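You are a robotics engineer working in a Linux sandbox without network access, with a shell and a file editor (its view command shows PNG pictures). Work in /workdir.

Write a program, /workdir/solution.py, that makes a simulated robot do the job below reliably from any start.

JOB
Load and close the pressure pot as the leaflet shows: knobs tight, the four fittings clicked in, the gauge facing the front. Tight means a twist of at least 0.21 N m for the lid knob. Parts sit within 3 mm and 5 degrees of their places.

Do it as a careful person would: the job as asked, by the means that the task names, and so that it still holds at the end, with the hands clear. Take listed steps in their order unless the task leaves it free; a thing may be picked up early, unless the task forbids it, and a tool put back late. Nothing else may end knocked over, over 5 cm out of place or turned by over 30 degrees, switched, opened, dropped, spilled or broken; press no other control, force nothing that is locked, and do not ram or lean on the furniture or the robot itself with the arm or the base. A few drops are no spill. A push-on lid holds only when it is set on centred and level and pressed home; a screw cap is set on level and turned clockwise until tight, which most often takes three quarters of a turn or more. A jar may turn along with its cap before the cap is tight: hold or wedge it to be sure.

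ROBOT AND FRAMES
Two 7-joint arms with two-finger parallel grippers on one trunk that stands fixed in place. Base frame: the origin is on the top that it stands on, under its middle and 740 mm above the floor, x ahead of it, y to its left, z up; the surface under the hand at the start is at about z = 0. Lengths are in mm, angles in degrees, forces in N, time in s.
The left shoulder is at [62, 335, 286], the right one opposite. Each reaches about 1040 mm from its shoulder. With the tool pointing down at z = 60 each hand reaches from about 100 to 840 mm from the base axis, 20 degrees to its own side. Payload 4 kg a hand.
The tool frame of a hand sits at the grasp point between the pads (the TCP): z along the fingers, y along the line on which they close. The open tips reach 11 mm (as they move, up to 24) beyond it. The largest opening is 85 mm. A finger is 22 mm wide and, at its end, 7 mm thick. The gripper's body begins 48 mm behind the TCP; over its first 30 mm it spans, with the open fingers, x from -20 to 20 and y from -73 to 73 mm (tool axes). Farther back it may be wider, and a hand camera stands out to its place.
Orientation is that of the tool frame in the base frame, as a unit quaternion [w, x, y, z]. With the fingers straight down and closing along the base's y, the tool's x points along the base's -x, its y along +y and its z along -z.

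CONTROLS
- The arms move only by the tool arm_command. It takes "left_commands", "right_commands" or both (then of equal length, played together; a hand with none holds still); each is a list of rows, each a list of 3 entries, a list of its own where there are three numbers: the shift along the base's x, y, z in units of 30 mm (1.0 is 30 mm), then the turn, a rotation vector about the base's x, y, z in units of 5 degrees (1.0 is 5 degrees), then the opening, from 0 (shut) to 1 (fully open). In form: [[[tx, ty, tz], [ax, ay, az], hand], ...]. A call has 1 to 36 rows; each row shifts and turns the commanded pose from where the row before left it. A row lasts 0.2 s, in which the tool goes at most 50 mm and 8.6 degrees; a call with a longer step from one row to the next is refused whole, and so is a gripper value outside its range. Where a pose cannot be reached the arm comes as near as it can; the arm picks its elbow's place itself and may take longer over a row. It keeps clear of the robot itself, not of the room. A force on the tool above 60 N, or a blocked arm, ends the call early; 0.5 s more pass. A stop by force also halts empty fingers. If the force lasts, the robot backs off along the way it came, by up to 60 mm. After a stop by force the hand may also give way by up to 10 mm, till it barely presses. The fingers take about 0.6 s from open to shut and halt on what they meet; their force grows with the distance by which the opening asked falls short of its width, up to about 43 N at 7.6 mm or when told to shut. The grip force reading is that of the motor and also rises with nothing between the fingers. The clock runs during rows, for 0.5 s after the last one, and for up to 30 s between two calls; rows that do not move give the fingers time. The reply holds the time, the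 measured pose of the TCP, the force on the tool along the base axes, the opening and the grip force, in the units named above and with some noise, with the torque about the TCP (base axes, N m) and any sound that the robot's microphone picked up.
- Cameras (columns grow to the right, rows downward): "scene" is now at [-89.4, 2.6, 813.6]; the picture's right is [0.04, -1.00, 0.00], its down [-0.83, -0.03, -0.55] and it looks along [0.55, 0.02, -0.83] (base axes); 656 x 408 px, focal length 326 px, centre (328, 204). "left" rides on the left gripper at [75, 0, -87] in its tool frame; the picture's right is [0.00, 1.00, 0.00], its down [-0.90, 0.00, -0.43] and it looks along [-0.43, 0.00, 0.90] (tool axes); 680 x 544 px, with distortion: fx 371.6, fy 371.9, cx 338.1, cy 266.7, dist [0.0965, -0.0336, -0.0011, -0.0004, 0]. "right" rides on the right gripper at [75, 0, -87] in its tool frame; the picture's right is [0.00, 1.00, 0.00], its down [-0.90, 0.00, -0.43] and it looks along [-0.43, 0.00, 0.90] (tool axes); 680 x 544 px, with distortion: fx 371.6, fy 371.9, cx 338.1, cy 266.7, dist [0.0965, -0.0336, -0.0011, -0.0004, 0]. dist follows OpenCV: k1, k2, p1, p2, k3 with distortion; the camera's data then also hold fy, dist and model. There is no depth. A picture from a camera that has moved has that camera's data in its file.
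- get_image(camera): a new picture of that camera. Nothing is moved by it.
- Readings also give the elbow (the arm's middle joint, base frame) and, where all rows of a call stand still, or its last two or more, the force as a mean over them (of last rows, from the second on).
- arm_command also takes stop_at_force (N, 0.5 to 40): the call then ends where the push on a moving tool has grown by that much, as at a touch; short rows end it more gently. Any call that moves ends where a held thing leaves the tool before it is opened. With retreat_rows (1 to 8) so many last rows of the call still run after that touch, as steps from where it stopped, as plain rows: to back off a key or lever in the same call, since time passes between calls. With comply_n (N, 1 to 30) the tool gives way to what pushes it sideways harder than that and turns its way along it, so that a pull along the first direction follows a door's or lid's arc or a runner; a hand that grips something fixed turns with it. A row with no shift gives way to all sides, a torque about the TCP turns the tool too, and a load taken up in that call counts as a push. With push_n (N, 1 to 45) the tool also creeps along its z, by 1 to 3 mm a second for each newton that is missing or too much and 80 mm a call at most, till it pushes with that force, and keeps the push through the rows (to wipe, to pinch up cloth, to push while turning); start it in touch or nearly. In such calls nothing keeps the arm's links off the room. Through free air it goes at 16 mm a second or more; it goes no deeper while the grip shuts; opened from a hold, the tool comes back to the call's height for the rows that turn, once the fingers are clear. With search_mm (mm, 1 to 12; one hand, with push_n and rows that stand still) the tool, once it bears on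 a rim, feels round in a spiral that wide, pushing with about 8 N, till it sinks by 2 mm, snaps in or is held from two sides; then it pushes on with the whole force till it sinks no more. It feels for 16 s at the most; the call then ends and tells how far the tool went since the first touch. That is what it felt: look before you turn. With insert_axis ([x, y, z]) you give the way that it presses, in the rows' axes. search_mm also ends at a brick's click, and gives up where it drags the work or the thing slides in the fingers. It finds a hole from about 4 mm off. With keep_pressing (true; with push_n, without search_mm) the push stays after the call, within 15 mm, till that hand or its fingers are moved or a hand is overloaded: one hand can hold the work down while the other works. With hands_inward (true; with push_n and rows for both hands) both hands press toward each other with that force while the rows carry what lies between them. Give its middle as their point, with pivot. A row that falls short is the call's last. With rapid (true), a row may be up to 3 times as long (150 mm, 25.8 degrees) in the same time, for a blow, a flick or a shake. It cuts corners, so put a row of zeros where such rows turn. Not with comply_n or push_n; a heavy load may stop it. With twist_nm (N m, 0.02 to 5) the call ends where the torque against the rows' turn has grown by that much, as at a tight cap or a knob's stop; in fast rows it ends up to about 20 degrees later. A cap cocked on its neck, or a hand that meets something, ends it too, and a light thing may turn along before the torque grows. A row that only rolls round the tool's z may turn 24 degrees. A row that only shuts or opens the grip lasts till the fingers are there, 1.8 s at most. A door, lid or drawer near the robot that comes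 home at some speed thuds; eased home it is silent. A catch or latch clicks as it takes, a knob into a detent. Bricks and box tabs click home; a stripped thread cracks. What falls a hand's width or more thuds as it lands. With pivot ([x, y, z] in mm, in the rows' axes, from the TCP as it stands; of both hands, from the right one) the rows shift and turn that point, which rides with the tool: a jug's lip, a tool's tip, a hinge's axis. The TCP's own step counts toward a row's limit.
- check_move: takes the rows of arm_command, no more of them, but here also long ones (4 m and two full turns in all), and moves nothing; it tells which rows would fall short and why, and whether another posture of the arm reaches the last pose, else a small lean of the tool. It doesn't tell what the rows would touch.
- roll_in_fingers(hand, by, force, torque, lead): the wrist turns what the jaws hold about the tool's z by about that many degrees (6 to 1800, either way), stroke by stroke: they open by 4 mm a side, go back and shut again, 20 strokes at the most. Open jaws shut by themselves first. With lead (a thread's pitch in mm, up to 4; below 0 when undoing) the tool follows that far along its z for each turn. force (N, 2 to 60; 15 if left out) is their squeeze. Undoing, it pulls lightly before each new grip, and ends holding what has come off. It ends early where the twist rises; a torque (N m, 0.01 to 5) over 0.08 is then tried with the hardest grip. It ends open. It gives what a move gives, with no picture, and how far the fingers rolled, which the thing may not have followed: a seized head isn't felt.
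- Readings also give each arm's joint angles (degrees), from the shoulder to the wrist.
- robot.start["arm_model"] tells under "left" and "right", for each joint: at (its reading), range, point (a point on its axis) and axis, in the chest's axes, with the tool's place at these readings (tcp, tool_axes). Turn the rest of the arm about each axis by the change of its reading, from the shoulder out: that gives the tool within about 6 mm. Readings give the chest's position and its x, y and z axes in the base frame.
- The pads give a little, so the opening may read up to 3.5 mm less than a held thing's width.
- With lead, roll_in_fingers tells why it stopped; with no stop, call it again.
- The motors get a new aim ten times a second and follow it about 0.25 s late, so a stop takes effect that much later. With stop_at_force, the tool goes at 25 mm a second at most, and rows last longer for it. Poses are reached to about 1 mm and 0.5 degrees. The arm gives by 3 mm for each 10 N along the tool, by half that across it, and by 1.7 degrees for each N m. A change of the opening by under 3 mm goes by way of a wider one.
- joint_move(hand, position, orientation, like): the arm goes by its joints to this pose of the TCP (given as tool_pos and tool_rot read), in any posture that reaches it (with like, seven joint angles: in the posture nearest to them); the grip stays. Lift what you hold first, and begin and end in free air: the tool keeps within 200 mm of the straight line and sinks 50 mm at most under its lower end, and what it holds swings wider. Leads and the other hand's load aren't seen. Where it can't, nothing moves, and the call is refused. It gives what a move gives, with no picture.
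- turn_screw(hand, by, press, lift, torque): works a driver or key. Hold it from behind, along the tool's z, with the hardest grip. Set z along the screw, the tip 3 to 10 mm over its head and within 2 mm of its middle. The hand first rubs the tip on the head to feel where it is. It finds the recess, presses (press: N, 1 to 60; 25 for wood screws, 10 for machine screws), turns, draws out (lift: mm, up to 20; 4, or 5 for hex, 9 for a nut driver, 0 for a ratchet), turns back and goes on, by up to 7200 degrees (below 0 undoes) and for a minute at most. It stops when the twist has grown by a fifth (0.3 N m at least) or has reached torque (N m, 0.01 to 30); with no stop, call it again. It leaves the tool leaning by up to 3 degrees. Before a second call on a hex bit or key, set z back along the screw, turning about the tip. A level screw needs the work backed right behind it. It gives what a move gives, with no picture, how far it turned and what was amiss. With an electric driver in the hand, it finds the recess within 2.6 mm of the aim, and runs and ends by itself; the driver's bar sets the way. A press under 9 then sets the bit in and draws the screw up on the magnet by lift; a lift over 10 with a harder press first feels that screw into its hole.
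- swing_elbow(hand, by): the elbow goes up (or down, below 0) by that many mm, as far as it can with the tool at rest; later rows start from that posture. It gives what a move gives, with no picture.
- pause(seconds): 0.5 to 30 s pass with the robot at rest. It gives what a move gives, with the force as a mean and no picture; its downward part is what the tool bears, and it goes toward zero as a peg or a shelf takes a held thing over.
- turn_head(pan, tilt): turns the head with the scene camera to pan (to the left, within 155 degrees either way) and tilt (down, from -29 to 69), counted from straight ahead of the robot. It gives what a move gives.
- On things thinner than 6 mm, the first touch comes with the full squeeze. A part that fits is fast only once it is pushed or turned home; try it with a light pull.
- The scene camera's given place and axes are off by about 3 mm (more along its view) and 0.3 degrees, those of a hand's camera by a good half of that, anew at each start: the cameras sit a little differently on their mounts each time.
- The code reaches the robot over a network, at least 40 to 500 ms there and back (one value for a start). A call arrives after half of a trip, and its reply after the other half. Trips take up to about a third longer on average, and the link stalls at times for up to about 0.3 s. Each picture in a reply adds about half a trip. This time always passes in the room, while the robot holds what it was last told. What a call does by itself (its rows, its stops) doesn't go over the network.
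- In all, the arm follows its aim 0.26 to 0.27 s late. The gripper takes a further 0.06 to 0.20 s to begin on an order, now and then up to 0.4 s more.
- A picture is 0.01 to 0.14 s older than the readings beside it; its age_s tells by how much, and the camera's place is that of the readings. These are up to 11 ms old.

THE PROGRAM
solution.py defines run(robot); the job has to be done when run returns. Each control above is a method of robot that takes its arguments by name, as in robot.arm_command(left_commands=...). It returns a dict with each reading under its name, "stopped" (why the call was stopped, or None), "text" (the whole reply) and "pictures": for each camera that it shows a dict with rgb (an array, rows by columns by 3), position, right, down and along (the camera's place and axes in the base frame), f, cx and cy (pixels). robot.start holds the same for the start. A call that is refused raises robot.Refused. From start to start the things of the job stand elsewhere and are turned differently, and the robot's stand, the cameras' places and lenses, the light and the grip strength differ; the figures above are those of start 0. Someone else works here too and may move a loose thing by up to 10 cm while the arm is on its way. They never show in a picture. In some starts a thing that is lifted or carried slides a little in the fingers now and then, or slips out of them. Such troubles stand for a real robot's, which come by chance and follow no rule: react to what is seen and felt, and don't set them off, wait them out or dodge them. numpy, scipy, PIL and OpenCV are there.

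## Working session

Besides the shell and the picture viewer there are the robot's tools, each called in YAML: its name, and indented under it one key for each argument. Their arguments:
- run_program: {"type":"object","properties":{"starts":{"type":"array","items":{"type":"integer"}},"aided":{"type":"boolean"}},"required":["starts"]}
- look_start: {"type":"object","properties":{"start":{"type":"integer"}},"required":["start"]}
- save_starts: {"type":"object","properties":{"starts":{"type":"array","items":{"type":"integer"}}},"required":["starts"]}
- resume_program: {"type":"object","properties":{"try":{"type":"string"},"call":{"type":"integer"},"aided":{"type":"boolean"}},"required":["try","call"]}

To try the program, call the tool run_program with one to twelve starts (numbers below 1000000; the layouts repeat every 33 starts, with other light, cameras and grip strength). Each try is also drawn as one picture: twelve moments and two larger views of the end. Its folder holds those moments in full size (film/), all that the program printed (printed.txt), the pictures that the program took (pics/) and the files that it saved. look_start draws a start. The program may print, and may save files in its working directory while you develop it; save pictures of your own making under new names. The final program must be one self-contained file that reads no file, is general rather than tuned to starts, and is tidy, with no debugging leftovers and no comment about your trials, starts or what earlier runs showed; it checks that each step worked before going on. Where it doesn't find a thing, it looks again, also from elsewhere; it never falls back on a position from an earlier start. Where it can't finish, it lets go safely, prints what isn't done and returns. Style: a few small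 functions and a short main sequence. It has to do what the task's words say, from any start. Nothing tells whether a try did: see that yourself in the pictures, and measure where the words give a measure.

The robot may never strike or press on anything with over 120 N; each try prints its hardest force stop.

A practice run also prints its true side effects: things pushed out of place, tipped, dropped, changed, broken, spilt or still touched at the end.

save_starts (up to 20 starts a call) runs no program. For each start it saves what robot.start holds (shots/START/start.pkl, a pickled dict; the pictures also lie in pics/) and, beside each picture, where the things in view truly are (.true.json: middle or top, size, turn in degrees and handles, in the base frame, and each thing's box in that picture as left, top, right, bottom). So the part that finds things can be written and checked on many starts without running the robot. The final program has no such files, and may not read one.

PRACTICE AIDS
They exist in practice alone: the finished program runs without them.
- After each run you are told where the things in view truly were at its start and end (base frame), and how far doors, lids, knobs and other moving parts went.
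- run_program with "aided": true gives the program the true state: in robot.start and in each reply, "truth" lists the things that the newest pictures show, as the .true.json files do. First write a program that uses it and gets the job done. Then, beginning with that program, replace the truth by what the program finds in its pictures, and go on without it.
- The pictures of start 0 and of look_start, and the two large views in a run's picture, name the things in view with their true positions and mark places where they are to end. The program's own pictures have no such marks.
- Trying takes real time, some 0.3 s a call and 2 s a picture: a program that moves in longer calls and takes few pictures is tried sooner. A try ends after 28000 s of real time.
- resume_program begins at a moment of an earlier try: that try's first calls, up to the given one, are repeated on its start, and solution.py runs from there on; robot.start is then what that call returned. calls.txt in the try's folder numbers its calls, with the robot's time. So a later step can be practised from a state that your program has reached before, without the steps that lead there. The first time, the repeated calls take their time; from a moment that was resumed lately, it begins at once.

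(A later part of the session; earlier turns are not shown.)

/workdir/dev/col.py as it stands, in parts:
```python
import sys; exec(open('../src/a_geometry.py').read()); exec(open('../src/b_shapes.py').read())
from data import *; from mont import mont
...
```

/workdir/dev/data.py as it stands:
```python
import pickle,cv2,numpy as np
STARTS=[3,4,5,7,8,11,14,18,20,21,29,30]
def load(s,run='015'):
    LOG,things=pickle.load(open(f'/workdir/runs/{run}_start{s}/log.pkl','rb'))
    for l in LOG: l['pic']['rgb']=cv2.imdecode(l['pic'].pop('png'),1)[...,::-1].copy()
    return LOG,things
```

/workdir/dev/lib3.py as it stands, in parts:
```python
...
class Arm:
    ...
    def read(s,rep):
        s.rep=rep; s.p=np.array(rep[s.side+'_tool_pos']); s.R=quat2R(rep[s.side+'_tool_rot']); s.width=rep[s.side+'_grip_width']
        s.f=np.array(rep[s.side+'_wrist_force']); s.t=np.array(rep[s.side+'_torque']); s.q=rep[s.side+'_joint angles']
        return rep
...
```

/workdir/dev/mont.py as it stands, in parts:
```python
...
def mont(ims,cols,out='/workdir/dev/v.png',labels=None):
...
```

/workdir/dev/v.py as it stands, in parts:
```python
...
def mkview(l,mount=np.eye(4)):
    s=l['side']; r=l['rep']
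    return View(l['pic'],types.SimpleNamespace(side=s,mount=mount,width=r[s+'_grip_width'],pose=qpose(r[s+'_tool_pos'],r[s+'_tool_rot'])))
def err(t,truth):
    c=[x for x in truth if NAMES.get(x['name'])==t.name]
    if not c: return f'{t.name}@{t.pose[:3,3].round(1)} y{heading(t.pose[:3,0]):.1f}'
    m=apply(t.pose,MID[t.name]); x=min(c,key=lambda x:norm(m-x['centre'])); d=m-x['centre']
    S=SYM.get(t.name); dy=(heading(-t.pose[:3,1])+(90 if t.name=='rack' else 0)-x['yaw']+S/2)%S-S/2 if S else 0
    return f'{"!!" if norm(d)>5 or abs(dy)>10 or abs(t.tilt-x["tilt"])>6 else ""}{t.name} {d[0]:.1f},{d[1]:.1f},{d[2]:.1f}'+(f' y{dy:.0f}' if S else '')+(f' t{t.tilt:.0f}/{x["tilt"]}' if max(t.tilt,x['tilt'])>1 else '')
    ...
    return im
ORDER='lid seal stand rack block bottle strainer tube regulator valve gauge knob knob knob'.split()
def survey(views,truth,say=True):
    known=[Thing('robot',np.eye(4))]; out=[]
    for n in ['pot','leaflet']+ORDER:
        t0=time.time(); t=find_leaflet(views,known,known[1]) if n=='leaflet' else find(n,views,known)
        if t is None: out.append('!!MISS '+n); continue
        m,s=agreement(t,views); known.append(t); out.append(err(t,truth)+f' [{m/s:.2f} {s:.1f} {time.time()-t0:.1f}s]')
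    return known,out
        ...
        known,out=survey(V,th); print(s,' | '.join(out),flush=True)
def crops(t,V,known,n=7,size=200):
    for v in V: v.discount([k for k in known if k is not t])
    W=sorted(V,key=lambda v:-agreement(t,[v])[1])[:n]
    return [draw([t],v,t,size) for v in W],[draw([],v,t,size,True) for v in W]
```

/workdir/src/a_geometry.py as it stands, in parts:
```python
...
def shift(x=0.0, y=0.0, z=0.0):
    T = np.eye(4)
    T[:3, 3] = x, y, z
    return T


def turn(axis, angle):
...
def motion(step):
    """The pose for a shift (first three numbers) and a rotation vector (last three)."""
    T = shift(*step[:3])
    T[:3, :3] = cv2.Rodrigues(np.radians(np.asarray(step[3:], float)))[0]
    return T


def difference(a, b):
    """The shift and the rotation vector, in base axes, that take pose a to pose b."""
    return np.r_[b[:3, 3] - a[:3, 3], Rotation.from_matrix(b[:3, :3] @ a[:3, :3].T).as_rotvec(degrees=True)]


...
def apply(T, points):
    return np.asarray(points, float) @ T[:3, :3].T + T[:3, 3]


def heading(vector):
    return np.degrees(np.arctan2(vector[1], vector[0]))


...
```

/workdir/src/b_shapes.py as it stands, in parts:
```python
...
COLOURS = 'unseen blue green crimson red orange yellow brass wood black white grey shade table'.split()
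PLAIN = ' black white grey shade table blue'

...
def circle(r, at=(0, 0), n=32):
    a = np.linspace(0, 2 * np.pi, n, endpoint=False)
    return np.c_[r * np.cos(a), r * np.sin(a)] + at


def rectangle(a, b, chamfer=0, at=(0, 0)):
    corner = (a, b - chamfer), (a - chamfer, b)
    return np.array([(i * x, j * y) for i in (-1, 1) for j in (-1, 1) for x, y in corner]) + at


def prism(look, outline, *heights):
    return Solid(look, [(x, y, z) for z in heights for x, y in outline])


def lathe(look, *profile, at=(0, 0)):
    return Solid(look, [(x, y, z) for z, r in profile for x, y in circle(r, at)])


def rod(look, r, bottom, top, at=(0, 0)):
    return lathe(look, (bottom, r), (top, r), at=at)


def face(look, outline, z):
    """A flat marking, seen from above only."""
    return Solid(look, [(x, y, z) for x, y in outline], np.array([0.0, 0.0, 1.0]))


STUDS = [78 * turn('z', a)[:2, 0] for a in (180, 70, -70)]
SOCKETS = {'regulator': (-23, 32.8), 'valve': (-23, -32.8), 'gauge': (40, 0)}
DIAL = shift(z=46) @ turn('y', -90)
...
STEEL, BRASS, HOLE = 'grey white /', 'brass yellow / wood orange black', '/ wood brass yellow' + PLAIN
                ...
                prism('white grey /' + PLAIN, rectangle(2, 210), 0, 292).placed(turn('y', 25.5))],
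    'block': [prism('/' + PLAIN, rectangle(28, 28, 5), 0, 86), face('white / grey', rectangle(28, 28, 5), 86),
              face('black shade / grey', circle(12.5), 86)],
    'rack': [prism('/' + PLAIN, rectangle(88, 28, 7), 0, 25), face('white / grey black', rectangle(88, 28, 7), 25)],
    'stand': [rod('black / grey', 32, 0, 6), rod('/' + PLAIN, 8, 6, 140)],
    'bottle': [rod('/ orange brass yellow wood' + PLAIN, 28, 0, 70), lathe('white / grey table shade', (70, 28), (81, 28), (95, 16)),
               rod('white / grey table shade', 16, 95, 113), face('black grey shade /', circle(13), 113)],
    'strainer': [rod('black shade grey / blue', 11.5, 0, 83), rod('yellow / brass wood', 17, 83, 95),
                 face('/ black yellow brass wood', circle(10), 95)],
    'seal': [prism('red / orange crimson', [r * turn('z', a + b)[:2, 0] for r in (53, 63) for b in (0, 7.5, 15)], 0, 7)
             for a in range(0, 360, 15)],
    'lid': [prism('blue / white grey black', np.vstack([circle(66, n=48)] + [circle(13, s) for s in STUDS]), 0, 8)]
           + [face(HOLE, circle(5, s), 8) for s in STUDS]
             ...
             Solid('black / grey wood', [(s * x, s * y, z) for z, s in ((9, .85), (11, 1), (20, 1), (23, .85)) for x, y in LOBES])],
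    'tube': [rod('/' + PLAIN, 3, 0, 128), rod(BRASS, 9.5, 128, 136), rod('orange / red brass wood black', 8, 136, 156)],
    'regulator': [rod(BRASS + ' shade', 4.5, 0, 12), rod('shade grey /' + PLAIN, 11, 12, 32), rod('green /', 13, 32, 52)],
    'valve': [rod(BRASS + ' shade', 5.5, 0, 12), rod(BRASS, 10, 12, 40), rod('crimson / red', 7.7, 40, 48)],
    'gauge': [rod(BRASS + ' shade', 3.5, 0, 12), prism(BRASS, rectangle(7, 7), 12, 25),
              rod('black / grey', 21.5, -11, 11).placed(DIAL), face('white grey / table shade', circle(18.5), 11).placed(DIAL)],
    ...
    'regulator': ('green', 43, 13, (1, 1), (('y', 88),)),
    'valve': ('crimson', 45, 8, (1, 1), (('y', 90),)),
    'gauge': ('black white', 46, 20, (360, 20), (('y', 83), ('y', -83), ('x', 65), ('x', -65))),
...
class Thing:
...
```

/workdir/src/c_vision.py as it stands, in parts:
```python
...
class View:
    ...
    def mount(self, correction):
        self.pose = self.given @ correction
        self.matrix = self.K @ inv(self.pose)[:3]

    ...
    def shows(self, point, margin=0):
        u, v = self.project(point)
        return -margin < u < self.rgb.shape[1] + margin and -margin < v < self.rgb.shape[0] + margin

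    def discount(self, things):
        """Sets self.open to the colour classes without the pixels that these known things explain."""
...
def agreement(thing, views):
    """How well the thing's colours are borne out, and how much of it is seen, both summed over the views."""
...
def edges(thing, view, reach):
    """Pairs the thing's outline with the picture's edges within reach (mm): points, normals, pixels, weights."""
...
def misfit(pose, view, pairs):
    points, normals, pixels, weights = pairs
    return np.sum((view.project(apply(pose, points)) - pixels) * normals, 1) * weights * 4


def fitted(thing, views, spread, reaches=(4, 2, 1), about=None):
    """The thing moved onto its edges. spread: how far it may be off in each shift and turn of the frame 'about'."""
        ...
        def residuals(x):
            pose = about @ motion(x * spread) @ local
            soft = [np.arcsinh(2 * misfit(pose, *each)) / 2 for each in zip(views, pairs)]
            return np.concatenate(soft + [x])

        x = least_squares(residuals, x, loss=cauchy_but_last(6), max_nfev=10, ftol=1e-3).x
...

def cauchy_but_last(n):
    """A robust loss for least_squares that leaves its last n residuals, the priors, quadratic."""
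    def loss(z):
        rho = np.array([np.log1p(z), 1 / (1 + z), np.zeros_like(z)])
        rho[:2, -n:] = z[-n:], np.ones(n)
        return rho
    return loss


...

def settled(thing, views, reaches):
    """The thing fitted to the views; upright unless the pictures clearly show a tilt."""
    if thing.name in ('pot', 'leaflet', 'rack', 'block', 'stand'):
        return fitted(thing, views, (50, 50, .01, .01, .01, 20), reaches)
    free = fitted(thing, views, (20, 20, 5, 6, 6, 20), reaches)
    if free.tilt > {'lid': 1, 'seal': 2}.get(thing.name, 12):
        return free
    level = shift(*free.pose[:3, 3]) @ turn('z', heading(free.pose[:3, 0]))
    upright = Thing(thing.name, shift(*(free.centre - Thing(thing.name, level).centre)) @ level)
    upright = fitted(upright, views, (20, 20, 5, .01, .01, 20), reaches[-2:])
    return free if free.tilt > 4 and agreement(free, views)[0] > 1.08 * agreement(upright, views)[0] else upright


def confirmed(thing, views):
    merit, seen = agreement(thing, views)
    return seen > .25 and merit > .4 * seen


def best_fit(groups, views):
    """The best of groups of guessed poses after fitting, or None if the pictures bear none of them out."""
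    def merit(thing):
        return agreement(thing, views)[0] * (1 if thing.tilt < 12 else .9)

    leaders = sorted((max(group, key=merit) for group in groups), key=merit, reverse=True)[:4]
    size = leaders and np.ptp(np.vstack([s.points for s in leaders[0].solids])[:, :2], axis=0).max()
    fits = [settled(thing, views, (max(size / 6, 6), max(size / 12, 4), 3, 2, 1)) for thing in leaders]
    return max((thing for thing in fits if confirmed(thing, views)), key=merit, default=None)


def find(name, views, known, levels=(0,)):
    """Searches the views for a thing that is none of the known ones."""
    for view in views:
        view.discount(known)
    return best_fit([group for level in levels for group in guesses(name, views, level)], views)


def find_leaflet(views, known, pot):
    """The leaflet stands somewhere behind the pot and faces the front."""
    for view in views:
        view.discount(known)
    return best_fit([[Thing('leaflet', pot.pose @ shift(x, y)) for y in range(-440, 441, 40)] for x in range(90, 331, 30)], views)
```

View /workdir/dev/v.png

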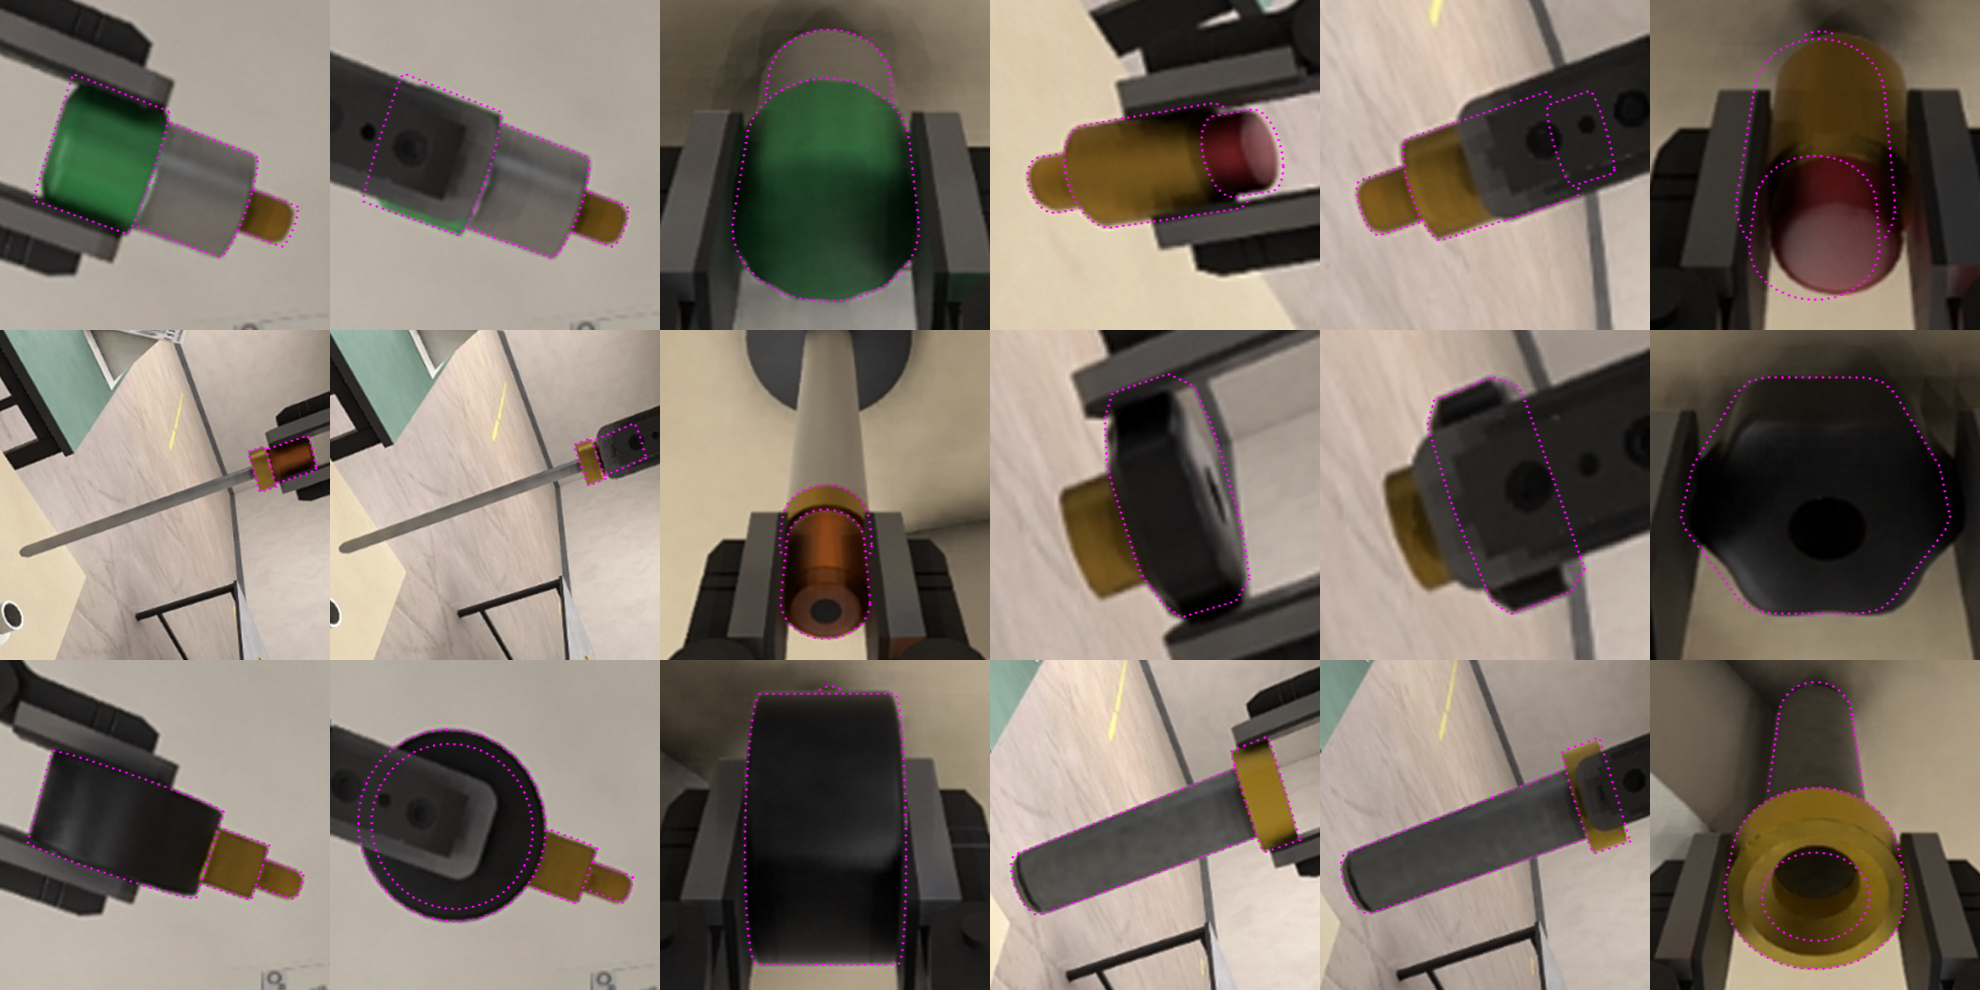

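```bash
cd /workdir/dev; python3 - <<'E'
p='../src/b_shapes.py'; s=open(p).read()
s=s.replace('''def rod(look, r, bottom, top, at=(0, 0)):
    return lathe(look, (bottom, r), (top, r), at=at)
''','''def rod(look, r, bottom, top, at=(0, 0)):
    return lathe(look, (bottom, r), (top, r), at=at)


def cap(look, r, bottom, top, chamfer):
    return lathe(look, (bottom, r), (top - chamfer, r), (top, r - chamfer))


def stem(r):
    return lathe(BRASS + ' shade', (0, r - 1.2), (1.5, r), (12, r))
''')
s=s.replace("rod('orange / red brass wood black', 8, 136, 156)","cap('orange / red brass wood black', 8, 136, 156, 1.5)")
s=s.replace("rod(BRASS + ' shade', 4.5, 0, 12)","stem(4.5)").replace("rod(BRASS + ' shade', 5.5, 0, 12)","stem(5.5)").replace("rod(BRASS + ' shade', 3.5, 0, 12)","stem(3.5)")
s=s.replace("rod('green /', 13, 32, 52)","cap('green / black', 12.8, 32, 52, 2)").replace("rod('crimson / red', 7.7, 40, 48)","cap('crimson red / black', 7.7, 40, 48, 1)")
s=s.replace("""rod('yellow / brass wood', 17, 83, 95),
                 face('/ black yellow brass wood', circle(10), 95)]""","""rod('yellow / brass wood', 16.6, 83, 95),
                 face('/ black yellow brass wood', circle(12), 95)]""")
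s=s.replace("'valve': ('crimson', 45","'valve': ('crimson red', 45")
open(p,'w').write(s)
p='../src/c_vision.py'; s=open(p).read()
a=s.index('def settled'); b=s.index('def confirmed')
s=s[:a]+'''def settled(thing, views, reaches):
    """The thing fitted to the views; upright and on its usual support unless the pictures clearly show otherwise."""
    if thing.name in ('pot', 'leaflet', 'rack', 'block', 'stand'):
        return fitted(thing, views, (50, 50, .01, .01, .01, 20), reaches)
    free = fitted(thing, views, (20, 20, 2, 5, 5, 20), reaches)
    if free.tilt > {'lid': 1.5, 'seal': 3}.get(thing.name, 12):
        return free
    upright = Thing(thing.name, turn('z', heading(free.pose[:3, 0])))
    upright.pose[:3, 3] = free.centre - upright.centre
    support = 12 * (thing.name in ('tube', 'seal'))
    on_support = -12 < upright.pose[2, 3] - support < (6 if support else 2.5) and thing.name != 'lid'
    upright.pose[2, 3] = support if on_support and upright.pose[2, 3] > support / 2 - 12 * (not support) else upright.pose[2, 3]
    upright = fitted(upright, views, (20, 20, .01 if on_support else 2, .01, .01, 20), reaches[-3:])
    return free if free.tilt > 4 and agreement(free, views)[0] > 1.1 * agreement(upright, views)[0] else upright


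'''+s[b:]
s=s.replace("merit > .4 * seen","merit > .33 * seen")
open(p,'w').write(s)
s=open('v.py').read().replace("ORDER='lid seal stand rack block bottle","ORDER='lid seal rack block bottle stand"); 
s=s.replace("out.append(err(t,truth)+f' [{m/s:.2f} {s:.1f} {time.time()-t0:.1f}s]')","out.append(err(t,truth)+f' [{m/s:.2f} {s:.1f}]')")
open('v.py','w').write(s)
E
export OMP_NUM_THREADS=1 OPENBLAS_NUM_THREADS=1; (python3 v.py 3 4 5 7 8 11 > o1.txt 2>&1 &  python3 v.py 14 18 20 21 29 30 > o2.txt 2>&1; wait); cat o1.txt o2.txt
```

```text
3 pot@[419.9 -28.6  -0. ] y0.2 [0.56 2.4] | leaflet 2.9,2.7,-0.0 y-0 [0.73 2.5] | !!lid -12.1,-17.1,-3.3 y-111 t5/6 [0.61 4.6] | seal 0.9,1.1,-0.5 [0.52 5.1] | !!rack -0.8,-10.0,-0.5 y0 [0.79 4.3] | block 1.4,1.2,0.0 y-0 [0.81 5.0] | bottle 1.7,1.7,-0.5 [0.64 3.7] | stand 2.8,-0.2,0.0 [0.43 5.0] | strainer -1.1,1.5,-0.5 [0.80 3.7] | tube 1.4,-0.4,-0.0 [0.58 4.5] | regulator 0.2,1.6,-0.0 [0.84 4.8] | valve -0.4,1.4,0.0 [0.37 5.3] | gauge -0.4,1.3,-0.4 y-1 t81/79 [0.58 5.2] | knob -0.6,1.9,-0.5 y2 [0.64 5.0] | knob -0.9,0.7,-0.5 y0 [0.64 5.0] | knob -1.0,1.7,-0.5 y0 [0.66 4.0]
4 pot@[370.9 121.6  -0. ] y0.1 [0.66 4.2] | leaflet 4.2,-1.5,0.0 y0 [0.74 2.5] | !!lid -1.1,0.6,-5.2 y0 t5/6 [0.80 4.8] | seal 2.2,0.9,-0.5 [0.52 4.8] | !!rack -0.1,-21.0,-0.5 y0 [0.66 4.7] | block -0.4,-0.8,-0.0 y-0 [0.73 3.6] | bottle -0.6,0.3,-0.5 [0.60 4.0] | stand 0.7,1.6,-0.0 [0.55 4.8] | strainer 3.3,1.2,-0.5 [0.60 3.1] | tube -3.8,2.0,0.0 [0.42 2.9] | regulator -0.7,-0.2,-0.0 [0.75 4.0] | valve -0.5,2.1,-0.0 [0.35 4.0] | !!MISS gauge | !!knob 1.1,1.2,-4.8 y-1 t5/0 [0.62 3.9] | !!knob 0.9,1.2,-4.1 y-0 t7/0 [0.61 3.0] | knob 3.4,-0.1,-0.5 y0 [0.46 2.4]
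5 pot@[422.  170.6  -0. ] y0.7 [0.65 4.5] | !!leaflet 6.1,0.6,-0.0 y0 [0.78 2.4] | !!lid -0.1,0.2,-5.0 y1 t5/5 [0.79 4.8] | seal 1.3,-0.7,-0.5 [0.48 4.8] | !!rack 642.0,-292.4,-0.5 y70 [0.65 1.5] | block 1.9,-1.3,-0.0 y-1 [0.67 3.4] | bottle 1.8,-0.2,-0.5 [0.68 4.2] | stand 2.2,-0.2,0.0 [0.55 3.5] | strainer 1.3,-0.9,-0.5 [0.86 2.0] | tube 1.6,-0.2,-0.0 [0.56 3.0] | !!regulator 0.5,1.5,-8.0 [0.64 3.0] | valve 0.8,1.1,-0.0 [0.53 4.0] | !!MISS gauge | knob 0.4,0.5,-0.5 y-1 [0.61 4.8] | knob 1.2,0.8,-0.5 y-2 [0.71 4.1] | knob 1.6,0.6,-0.5 y1 [0.60 4.3]
7 pot@[482.6  68.9   0. ] y89.3 [0.51 3.1] | leaflet 1.2,2.5,0.0 y-0 [0.73 2.2] | !!lid 0.1,-1.2,-5.5 y0 t9/9 [0.73 4.4] | seal -1.7,3.4,-0.5 [0.45 4.6] | rack -1.5,-1.2,-0.5 y-1 [0.80 4.7] | block -0.2,2.3,-0.0 y-0 [0.54 3.8] | bottle 0.2,3.8,-0.5 [0.60 3.2] | stand -0.7,4.2,0.0 [0.40 5.0] | !!strainer 2.9,1.9,4.6 [0.51 4.7] | tube 0.1,3.2,-0.0 [0.48 4.5] | regulator 1.2,0.3,0.0 [0.69 5.0] | !!valve 35.3,-26.3,-13.9 t88/0 [0.50 0.3] | !!gauge 4.3,-3.6,4.8 y176 t7/0 [0.35 4.2] | !!knob -3.7,-3.2,6.6 y-27 t62/0 [0.54 4.6] | knob 0.1,-2.2,4.4 y1 [0.49 4.2] | !!knob -0.6,-3.9,3.6 y-0 t65/0 [0.52 2.1]
8 pot@[420.7 118.5  -0. ] y0.0 [0.71 3.8] | leaflet 1.5,-0.4,-0.0 y-1 [0.76 2.4] | lid -1.4,1.0,-1.7 y0 [0.77 4.8] | seal 0.5,-2.2,-0.5 [0.60 5.3] | rack -0.9,-0.2,-0.5 y0 [0.81 3.1] | block 1.0,-2.7,-0.0 y-0 [0.67 3.9] | bottle 0.1,-1.6,-0.5 [0.63 5.1] | stand 0.8,-2.5,-0.0 [0.43 3.9] | strainer 0.9,-3.1,-0.5 [0.74 4.0] | tube -0.3,-2.6,-0.0 [0.51 2.9] | regulator -0.5,-0.3,-3.0 t85/86 [0.59 5.2] | valve -1.6,-0.7,-0.0 [0.49 5.8] | !!MISS gauge | knob 1.4,-0.5,-0.5 y-0 [0.57 5.0] | knob 1.4,-0.6,-0.5 y-2 [0.61 4.1] | !!knob 866.2,78.3,4.6 y-29 t68/0 [0.42 0.6]
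11 pot@[529.9  21.1  -0. ] y89.7 [0.63 3.2] | leaflet -2.1,3.7,0.0 y0 [0.70 2.2] | lid 0.8,0.6,-1.2 y0 t5/5 [0.77 4.0] | seal -1.6,0.2,-0.5 [0.53 3.7] | rack -1.0,1.9,-0.5 y-0 [0.76 4.4] | block 0.8,0.5,-0.0 y0 [0.77 4.1] | bottle 0.7,1.5,-0.5 [0.84 3.9] | stand 1.0,0.0,-0.0 [0.47 5.1] | strainer 0.2,0.7,-0.5 [0.82 3.4] | tube 1.2,-0.4,-0.0 [0.43 4.1] | regulator -1.7,-0.4,0.0 [0.81 2.0] | valve 0.2,1.2,-0.0 [0.58 5.6] | gauge -1.2,-0.6,-0.3 y-1 [0.64 2.9] | knob 1.0,1.2,-0.5 y0 [0.71 5.0] | knob 0.1,1.3,-0.5 y0 [0.70 4.3] | knob -0.1,1.6,-0.5 y-1 [0.59 5.0]
14 pot@[419.1  68.7  -0. ] y-0.6 [0.65 2.8] | leaflet 3.3,-1.4,-0.0 y-1 [0.74 2.6] | lid 0.2,0.2,1.4 y0 t7/7 [0.78 4.7] | seal -0.1,-0.4,-0.5 [0.53 5.3] | !!rack -2.5,-15.5,-0.5 y0 [0.59 4.5] | block -1.6,-2.1,-0.0 y-0 [0.78 4.6] | bottle -1.7,-3.2,-0.5 [0.72 4.2] | stand -1.7,-1.4,-0.0 [0.59 5.0] | strainer 0.3,1.0,-0.5 [0.67 3.7] | tube -2.2,-0.3,-0.0 [0.60 3.7] | regulator -1.6,-1.9,0.0 [0.67 4.9] | valve -0.1,0.1,1.8 t92/90 [0.54 4.5] | gauge -2.0,1.4,-0.3 y-1 [0.57 3.5] | knob 0.2,1.3,-0.5 y-0 [0.55 5.0] | knob 0.6,1.7,-0.5 y2 [0.59 4.0] | knob 0.0,-0.1,-0.5 y-0 [0.63 3.7]
18 pot@[529.7  19.6  -0. ] y89.9 [0.62 3.2] | leaflet -0.9,2.0,-0.0 y-0 [0.66 3.0] | lid 0.5,-2.5,-2.7 y0 t6/5 [0.77 4.5] | seal 0.1,1.2,-0.5 [0.59 4.3] | rack -2.3,-0.2,-0.5 y-0 [0.89 2.2] | block 1.0,1.9,-0.0 y0 [0.71 4.1] | bottle -0.9,0.1,-0.5 [0.85 5.6] | stand 0.9,1.8,0.0 [0.49 3.3] | strainer -0.8,-0.8,-0.5 [0.88 3.7] | tube 1.5,1.9,-0.0 [0.61 3.6] | regulator -3.1,0.2,-0.0 [0.79 1.5] | valve 2.0,-3.0,-0.0 [0.54 1.9] | gauge 0.1,-0.5,-0.2 y-7 t63/67 [0.69 5.0] | knob 1.7,-0.6,-0.5 y1 [0.68 4.8] | knob 0.9,-1.3,-0.5 y-1 [0.71 4.4] | knob 0.4,-1.3,-0.5 y1 [0.66 4.4]
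20 pot@[419.2 -30.8   0. ] y-0.5 [0.53 2.4] | leaflet 3.1,1.3,0.0 y-0 [0.74 2.7] | lid -0.3,-0.4,-1.3 y1 t7/5 [0.79 4.8] | seal -1.4,0.1,-0.5 [0.58 5.1] | !!rack 3.3,-16.0,-0.5 y-0 [0.56 5.1] | block -2.2,0.8,0.0 y0 [0.82 5.0] | bottle -3.1,0.9,3.4 [0.73 3.8] | stand -1.1,1.8,0.0 [0.53 4.4] | !!strainer -4.1,1.3,3.4 [0.50 4.1] | tube -2.2,2.0,0.0 [0.66 3.7] | regulator -0.3,0.3,0.0 [0.75 4.5] | valve 0.7,0.2,0.0 [0.41 5.0] | !!MISS gauge | knob 0.6,-0.6,2.9 y2 [0.62 4.9] | knob 1.3,-1.8,-0.5 y1 [0.70 3.4] | knob -0.2,0.8,-0.5 y0 [0.53 4.2]
21 pot@[420.9 119.6   0. ] y0.4 [0.62 3.8] | leaflet 4.3,2.3,0.0 y0 [0.70 2.3] | lid 0.4,0.5,-1.4 y-0 t7/7 [0.79 4.8] | seal -1.0,-0.4,-0.5 [0.42 4.7] | rack 0.2,1.5,-0.5 y1 [0.80 4.6] | block -0.5,3.2,-0.0 y-0 [0.69 3.9] | !!bottle -3.9,-3.5,3.2 [0.65 4.5] | stand 0.1,-3.6,-0.0 [0.44 4.1] | strainer -3.8,2.2,-0.5 [0.52 4.0] | tube 1.0,2.0,-0.0 [0.38 2.9] | regulator 0.4,1.8,-0.0 [0.84 5.0] | !!valve 64.8,-362.3,-0.0 [0.63 0.3] | gauge -0.8,-0.3,2.0 y1 t6/0 [0.60 2.1] | !!knob -1.2,0.3,-5.8 y-2 t8/0 [0.57 5.0] | !!knob 2.3,1.7,1.7 y-1 t164/0 [0.65 4.7] | knob 1.2,2.1,-0.5 y1 [0.57 4.0]
29 pot@[388.3 -77.4   0. ] y44.8 [0.68 3.3] | !!leaflet -116.6,302.4,-0.0 y-3 [0.56 3.0] | lid -0.2,-1.2,1.0 y-0 t7/7 [0.80 4.3] | seal -1.0,1.3,-0.5 [0.51 4.1] | !!rack -20.1,20.2,-0.5 y0 [0.49 5.7] | block -0.1,1.0,0.0 y0 [0.75 3.3] | bottle -0.5,0.4,-0.5 [0.68 4.7] | stand -0.8,1.2,0.0 [0.54 4.0] | strainer -0.3,0.7,-0.5 [0.84 4.3] | tube -0.7,0.9,0.0 [0.55 4.3] | regulator 0.4,-0.2,-0.0 [0.86 3.5] | valve 0.1,-0.2,0.0 [0.61 5.2] | gauge 0.0,-1.1,-0.3 y0 [0.47 3.1] | knob -0.7,-0.1,-0.5 y-1 [0.64 5.0] | knob -1.8,0.1,-0.5 y0 [0.51 4.8] | knob -1.3,0.5,-0.5 y-1 [0.57 4.1]
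30 pot@[529.8  19.2  -0. ] y90.1 [0.63 3.1] | leaflet 0.1,1.9,0.0 y-0 [0.72 2.4] | !!lid 19.9,-3.6,-8.5 y121 t8/8 [0.64 4.1] | seal 0.1,3.7,-0.5 [0.53 4.8] | rack -1.1,-0.9,-0.5 y-1 [0.84 2.7] | block 2.2,3.5,-0.0 y0 [0.54 4.0] | bottle 0.8,-0.7,-0.5 [0.79 4.3] | stand 1.8,4.0,0.0 [0.52 4.2] | strainer 2.2,4.2,-0.5 [0.73 3.5] | tube 1.8,3.1,-0.0 [0.63 3.6] | regulator -1.9,-2.4,0.0 [0.87 1.7] | valve -0.2,-1.7,2.6 [0.62 4.0] | gauge -0.7,-1.1,-0.7 y-0 t88/90 [0.53 5.0] | knob -1.8,-1.4,-0.5 y-1 [0.64 5.0] | knob -1.5,-1.0,-0.5 y1 [0.58 4.7] | knob -1.4,-0.5,-0.5 y0 [0.51 4.4]
```

```bash
cd /workdir/dev; python3 - <<'E'
p='../src/b_shapes.py'; s=open(p).read()
s=s.replace("PLAIN = ' black white grey shade table blue'","PALE = ' white grey shade table'\nPLAIN = PALE + ' black blue'")
s=s.replace("""    'block': [prism('/' + PLAIN, rectangle(28, 28, 5), 0, 86)""","""    'block': [prism('/' + PALE, rectangle(28, 28, 5), 0, 86)""")
s=s.replace("""    'rack': [prism('/' + PLAIN, rectangle(88, 28, 7), 0, 25), face('white / grey black',""","""    'rack': [prism('/' + PALE, rectangle(88, 28, 7), 0, 25), face('white / grey',""")
s=s.replace("rod('/' + PLAIN, 8, 6, 140)","rod('/' + PALE, 8, 6, 140)").replace("rod('/' + PLAIN, 3, 0, 128)","rod('/ blue' + PALE, 3, 0, 128)")
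s=s.replace("rod('/ orange brass yellow wood' + PLAIN, 28, 0, 70)","rod('/ orange brass yellow wood' + PALE, 28, 0, 70)")
s=s.replace("prism('blue / white grey black', np.vstack","prism('blue / white grey', np.vstack")
open(p,'w').write(s)
p='../src/c_vision.py'; s=open(p).read()
s=s.replace('''def cauchy_but_last(n):''','''def calibrate(arm, views, pot):
    """Finds how the arm's camera sits on its mount, and where the pot is by this arm's own reckoning."""
    spread, x = np.array([10, 10, 1, .01, .01, 5, 1.7, 1.7, 1.7, .17, .17, .17]), np.zeros(12)

    def adopt(x):
        arm.pot, arm.mount = pot.pose @ motion((x * spread)[:6]), motion((x * spread)[6:])
        for view in views:
            view.mount(arm.mount)

    def residuals(x):
        adopt(x)
        return np.concatenate([misfit(arm.pot, *each) for each in zip(views, pairs)] + [x])

    for reach in (7, 4, 2, 1, 1):
        adopt(x)
        pairs = [edges(Thing('pot', arm.pot), view, reach) for view in views]
        x = least_squares(residuals, x, loss=cauchy_but_last(12), max_nfev=10).x
    adopt(x)


def cauchy_but_last(n):''')
s=s.replace('''            pose = about @ motion(x * spread) @ local
            soft = [np.arcsinh(2 * misfit(pose, *each)) / 2 for each in zip(views, pairs)]
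            return np.concatenate(soft + [x])
''','''            return np.concatenate([misfit(about @ motion(x * spread) @ local, *each) for each in zip(views, pairs)] + [x])
''')
a=s.index('def best_fit'); b=s.index('def find(')
s=s[:a]+'''def merit(thing, views):
    return agreement(thing, views)[0] * (1 if thing.tilt < 12 else .85)


def climbed(thing, views, size):
    """The thing slid and turned on its support, in ever finer steps, to where its colours fit best."""
    best = merit(thing, views)
    for step in size / np.array([6, 12, 24]):
        moves = [shift(*(turn('z', heading(thing.pose[:3, 1]) + a)[:3, 0] * step)) for a in (0, 180, 90, 270)]
        moves += [shift(*thing.centre) @ turn('z', a * step / size) @ shift(*-thing.centre) for a in (-60, 60)]
        for move in moves * 2:
            while (score := merit(trial := Thing(thing.name, move @ thing.pose), views)) > best + .005:
                thing, best = trial, score
    return thing


def best_fit(groups, views):
    """The best of groups of guessed poses after fitting, or None if the pictures bear none of them out."""
    leaders = []
    for group in groups:
        scores = np.array([merit(thing, views) for thing in group])
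        tops = (scores >= np.roll(scores, 1)) & (scores >= np.roll(scores, -1))
        leaders += [(scores[i], group[i]) for i in np.argsort(-scores) if tops[i]][:3]
    leaders.sort(key=lambda leader: -leader[0])
    fits = []
    for score, thing in leaders[:6]:
        size = np.ptp(np.vstack([s.points for s in thing.solids])[:, :2], axis=0).max()
        if not fits or score > leaders[0][0] / 2:
            fits.append(settled(climbed(thing, views, max(size, 30)), views, (max(size / 20, 4), 3, 2, 1)))
    return max((thing for thing in fits if confirmed(thing, views)), key=lambda thing: merit(thing, views), default=None)


'''+s[b:]
s=s.replace("return seen > .25 and merit > .33 * seen","return seen > .3 * min(len(views), 3) and score > .33 * seen").replace("    merit, seen = agreement(thing, views)","    score, seen = agreement(thing, views)")
open(p,'w').write(s)
s=open('v.py').read()
a=s.index('def survey'); b=s.index('def crops')
s=s[:a]+'''def survey(LOG,truth,tags=('survey','pot')):
    known=[Thing('robot',np.eye(4))]; out=[]; A=[mkview(l) for l in LOG]
    views=[v for v,l in zip(A,LOG) if l['tag'] in tags]; t0=time.time()
    pot=find('pot',[v for v,l in zip(A,LOG) if l['tag']=='survey'],known); 
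    for side in ('left','right'):
        arm=types.SimpleNamespace(); W=[v for v in views if v.arm.side==side and v.shows(pot.centre)]
        for v in W: v.discount(known)
        calibrate(arm,W,pot); out.append(f'{side} {arm.pot[:3,3].round(1)} {heading(arm.pot[:3,0]):.1f} m{difference(np.eye(4),arm.mount).round(2)}')
        for v in A:
            if v.arm.side==side: v.mount(arm.mount)
    known.append(Thing('pot',arm.pot))
    for n in ['leaflet']+ORDER:
        t=find_leaflet(views,known,known[1]) if n=='leaflet' else find(n,views,known)
        if t is None: out.append('!!MISS '+n); continue
        m,s=agreement(t,views); known.append(t); out.append(err(t,truth)+f' [{m/s:.2f} {s:.1f}]')
    out.append(f'{time.time()-t0:.0f}s')
    return known,out,A
if __name__=='__main__':
    for s in map(int,sys.argv[1:]):
        LOG,th=load(s); known,out,A=survey(LOG,th); print(s,' | '.join(out),flush=True)
        pickle.dump(([(k.name,k.pose) for k in known],[inv(v.given)@v.pose for v in A]),open(f'known{s}.pkl','wb'))
'''+s[b:]
open('v.py','w').write(s)
E
cat > all.sh <<'E'
export OMP_NUM_THREADS=1 OPENBLAS_NUM_THREADS=1; (python3 $1 3 4 5 7 8 11 > o1.txt 2>&1 &  python3 $1 14 18 20 21 29 30 > o2.txt 2>&1; wait); cat o1.txt o2.txt
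E
bash all.sh v.py | python3 -c "
import sys
for l in sys.stdin:
    p=l.strip().split(' | '); print(' | '.join(p[:2]+[x for x in p[2:-1] if '!!' in x or float(x.split('[')[1].split()[0])<.45 or max(abs(float(v)) for v in x.replace('!!','').split()[1].split(','))>2.5]+p[-1:]))"
```

```text
3 left [ 4.208e+02 -2.970e+01  1.000e-01] -0.3 m[-0.12  2.13 -0.33  0.37  0.17 -0.01] | right [ 4.196e+02 -2.930e+01  1.000e-01] 0.0 m[-1.28  0.66  0.94  0.15  0.03 -0.  ] | !!leaflet 9.1,3.7,-0.0 y2 [0.78 3.3] | valve -0.1,0.5,-0.0 [0.42 9.3] | 54s
4 left [369.9 120.7  -1.7] -0.1 m[-1.56 -0.06 -4.16  0.07  0.23  0.14] | right [370.7 119.2  -0.7] 0.0 m[ 1.37  2.07 -1.36  0.07  0.06 -0.08] | !!leaflet 15.7,6.3,-0.7 y4 [0.80 3.4] | lid -0.3,-0.7,-3.6 y-0 t5/6 [0.79 7.7] | 61s
5 left [ 4.212e+02  1.702e+02 -4.000e-01] 0.1 m[ 0.02  0.14 -1.29  0.06  0.1   0.11] | right [419.3 170.   -0.8] 0.2 m[ 0.84  1.8  -1.62 -0.01  0.01 -0.01] | leaflet 4.1,0.7,-0.8 y-0 [0.79 3.3] | 49s
7 left [ 4.80e+02  6.91e+01 -2.00e-01] 90.1 m[ 1.05 -2.22 -1.2   0.25  0.15  0.06] | right [ 4.803e+02  7.050e+01 -4.000e-01] 90.0 m[ 2.77  0.52 -0.99  0.1   0.03  0.14] | !!leaflet -7.1,8.9,-0.4 y2 [0.77 3.1] | 61s
8 left [ 4.198e+02  1.183e+02 -2.000e-01] 0.0 m[-0.56 -0.27 -0.83  0.    0.23 -0.01] | right [419.9 120.5  -0.6] 0.1 m[-0.04  2.03 -1.69  0.09  0.16 -0.09] | !!leaflet 11.2,-2.8,-0.6 y4 [0.81 3.2] | stand -0.5,-1.4,-0.0 [0.43 4.9] | gauge -0.7,-0.8,-3.6 y4 t72/69 [0.52 9.9] | 55s
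11 left [529.9  19.1  -0.8] 90.0 m[-0.51  0.01 -2.37  0.18  0.05  0.02] | right [ 5.30e+02  2.11e+01 -1.00e-01] 89.9 m[ 0.24  0.24 -1.01 -0.06 -0.1  -0.01] | !!leaflet -7.3,15.7,-0.1 y5 [0.76 3.0] | tube 1.4,-1.4,0.0 [0.43 4.5] | 40s
14 left [4.188e+02 6.910e+01 2.000e-01] 0.0 m[ 0.2   1.2   1.36  0.11  0.12 -0.08] | right [4.206e+02 6.940e+01 1.000e-01] -0.2 m[0.02 1.58 0.92 0.05 0.15 0.25] | !!leaflet 7.6,-4.1,0.2 y3 [0.77 3.4] | 51s
18 left [ 5.297e+02  2.000e+01 -2.000e-01] 90.1 m[-0.53  0.33  0.16 -0.02  0.06 -0.07] | right [ 5.307e+02  2.060e+01 -4.000e-01] 89.8 m[ 0.62  0.61 -2.37  0.2   0.11 -0.21] | !!leaflet 7.8,4.3,-0.4 y0 [0.71 3.9] | 63s
20 left [418.8 -29.8   0.7] 0.0 m[-1.05  0.19  3.2   0.14 -0.09  0.16] | right [420.3 -30.1   0. ] -0.1 m[ 1.82  1.23  0.23  0.16 -0.12  0.21] | !!leaflet 7.0,1.7,-0.0 y1 [0.79 3.5] | !!gauge -1.7,-5.1,0.4 y1 t25/0 [0.97 7.6] | 62s
21 left [419.8 119.5   0.8] 0.0 m[ 1.38  0.34  3.3  -0.19  0.04 -0.05] | right [420.7 120.8   0. ] 0.0 m[-0.32  1.41  0.77  0.13  0.04  0.1 ] | !!leaflet -32.2,8.4,-0.0 y35 [0.66 4.1] | !!rack 121.9,-283.5,-0.5 y61 [0.56 4.6] | !!bottle -170.0,-244.3,-28.4 t95/0 [0.67 7.4] | !!gauge -162.7,48.8,-21.2 y-113 t76/0 [0.45 6.0] | !!knob 34.6,128.0,0.7 y-25 t53/0 [0.54 1.6] | 59s
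29 left [388.2 -78.3  -0.4] 44.9 m[ 0.79  0.14 -0.68  0.17 -0.04  0.04] | right [389.5 -77.8   0.6] 45.0 m[0.56 1.4  2.05 0.23 0.08 0.1 ] | !!leaflet -97.6,207.0,0.5 y-33 [0.65 3.6] | 66s
30 left [530.7  20.7   0. ] 90.1 m[-0.88  1.45  0.83  0.16  0.44  0.02] | right [5.295e+02 2.110e+01 1.000e-01] 90.0 m[ 0.5   0.89  0.67  0.14  0.24 -0.07] | !!leaflet -8.9,7.5,0.1 y-2 [0.76 3.2] | lid 0.5,1.3,-2.6 y0 t9/8 [0.75 6.4] | 46s
```

```bash
cd /workdir/dev; cat > t4.py <<'E'
from v import *
ims=[]
for s in (20,18):
    LOG,th=load(s); A=[mkview(l) for l in LOG]; K,M=pickle.load(open(f'known{s}.pkl','rb'))
    t=[x for x in th if x['name']=='leaflet'][0]; T=shift(*t['centre'][:2])@turn('z',t['yaw']+90)@shift(-96)@turn('y',25.5)
    G=T@np.array([[0,0,-2],[-1,0,230],[0,-1,310],[0,0,1.]]); out=[]
    for v,m in zip(A,M):
        v.mount(m); im=cv2.warpPerspective(v.rgb,v.matrix@G,(460,330),flags=cv2.INTER_CUBIC|cv2.WARP_INVERSE_MAP)
        if apply(inv(T),v.pose[:3,3])[0]<-100 and (apply(inv(v.pose),apply(T,[0,0,100]))[2]>0): out.append(im)
    out.sort(key=lambda im:-(im.min(2)>120).mean()); ims+=out[:3]
for im in ims:
    for z in range(0,300,50): cv2.line(im,(0,310-z),(12,310-z),(255,0,255))
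    for y in range(-200,201,50): cv2.line(im,(230-y,318),(230-y,330),(255,0,255))
mont(ims,3)
E
python3 t4.py
```

```text
(no output)
```

View /workdir/dev/v.png

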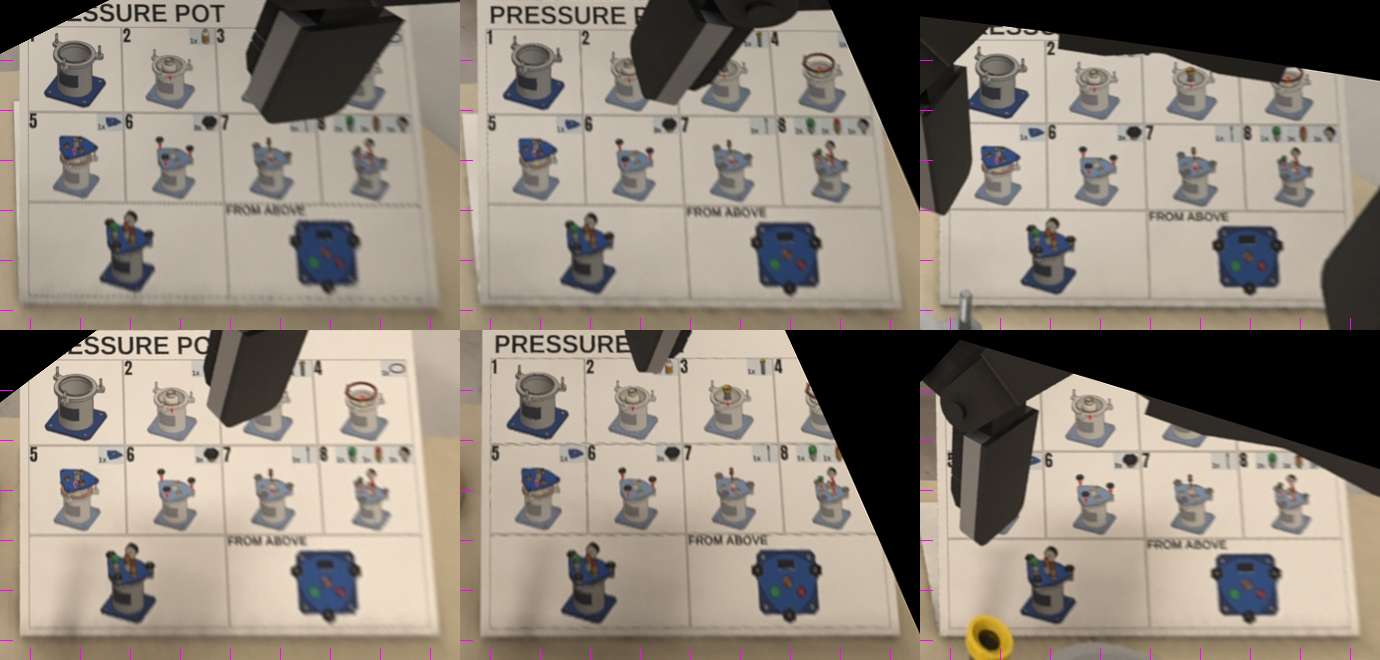

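```bash
cd /workdir/dev; cat > t4.py <<'E'
from v import *
D=[]
for s in (20,18,4,29):
    LOG,th=load(s); A=[mkview(l) for l in LOG]; K,M=pickle.load(open(f'known{s}.pkl','rb'))
    for v,m in zip(A,M): v.mount(m)
    t=[x for x in th if x['name']=='leaflet'][0]; D.append((A,shift(*t['centre'][:2])@turn('z',t['yaw']+90)))
for lean in (26,28,30,32):
  row=[]
  for x in (-102,-99,-96,-93,-90):
    c=[]
    for A,T0 in D:
        T=T0@shift(x)@turn('y',lean); G=T@np.array([[0,0,0],[-1,0,200],[0,-1,270],[0,0,1.]]); out=[]
        for v in A:
            if apply(inv(T),v.pose[:3,3])[0]<-100 and (apply(inv(v.pose),apply(T,[0,0,100]))[2]>0):
                k=cv2.warpPerspective(v.classes,v.matrix@G,(400,260),flags=cv2.INTER_NEAREST|cv2.WARP_INVERSE_MAP); out.append(k)
        out=np.array(out); b=(out==1).sum(0); c.append((b**2).sum()/b.sum())
    row.append(np.mean(c))
  print(lean,np.round(row,2))
T=T0@shift(-96)@turn('y',30); G=T@np.array([[0,0,0],[-1,0,200],[0,-1,270],[0,0,1.]])
b=sum(cv2.warpPerspective(v.classes,v.matrix@G,(400,260),flags=cv2.INTER_NEAREST|cv2.WARP_INVERSE_MAP)==1 for v in A)
r,c=np.nonzero(b[170:,230:]>=.6*b.max()); print(200-(np.percentile(c,[2,98])+230),270-(np.percentile(r,[2,98])+170))
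E
python3 t4.py
```

```text
26 [6.53 7.28 7.94 7.99 7.61]
28 [7.09 7.92 8.41 7.99 7.28]
30 [7.85 8.52 8.21 7.4  6.72]
32 [8.29 8.2  7.54 6.83 6.3 ]
[ -77. -130.] [76. 25.]
```

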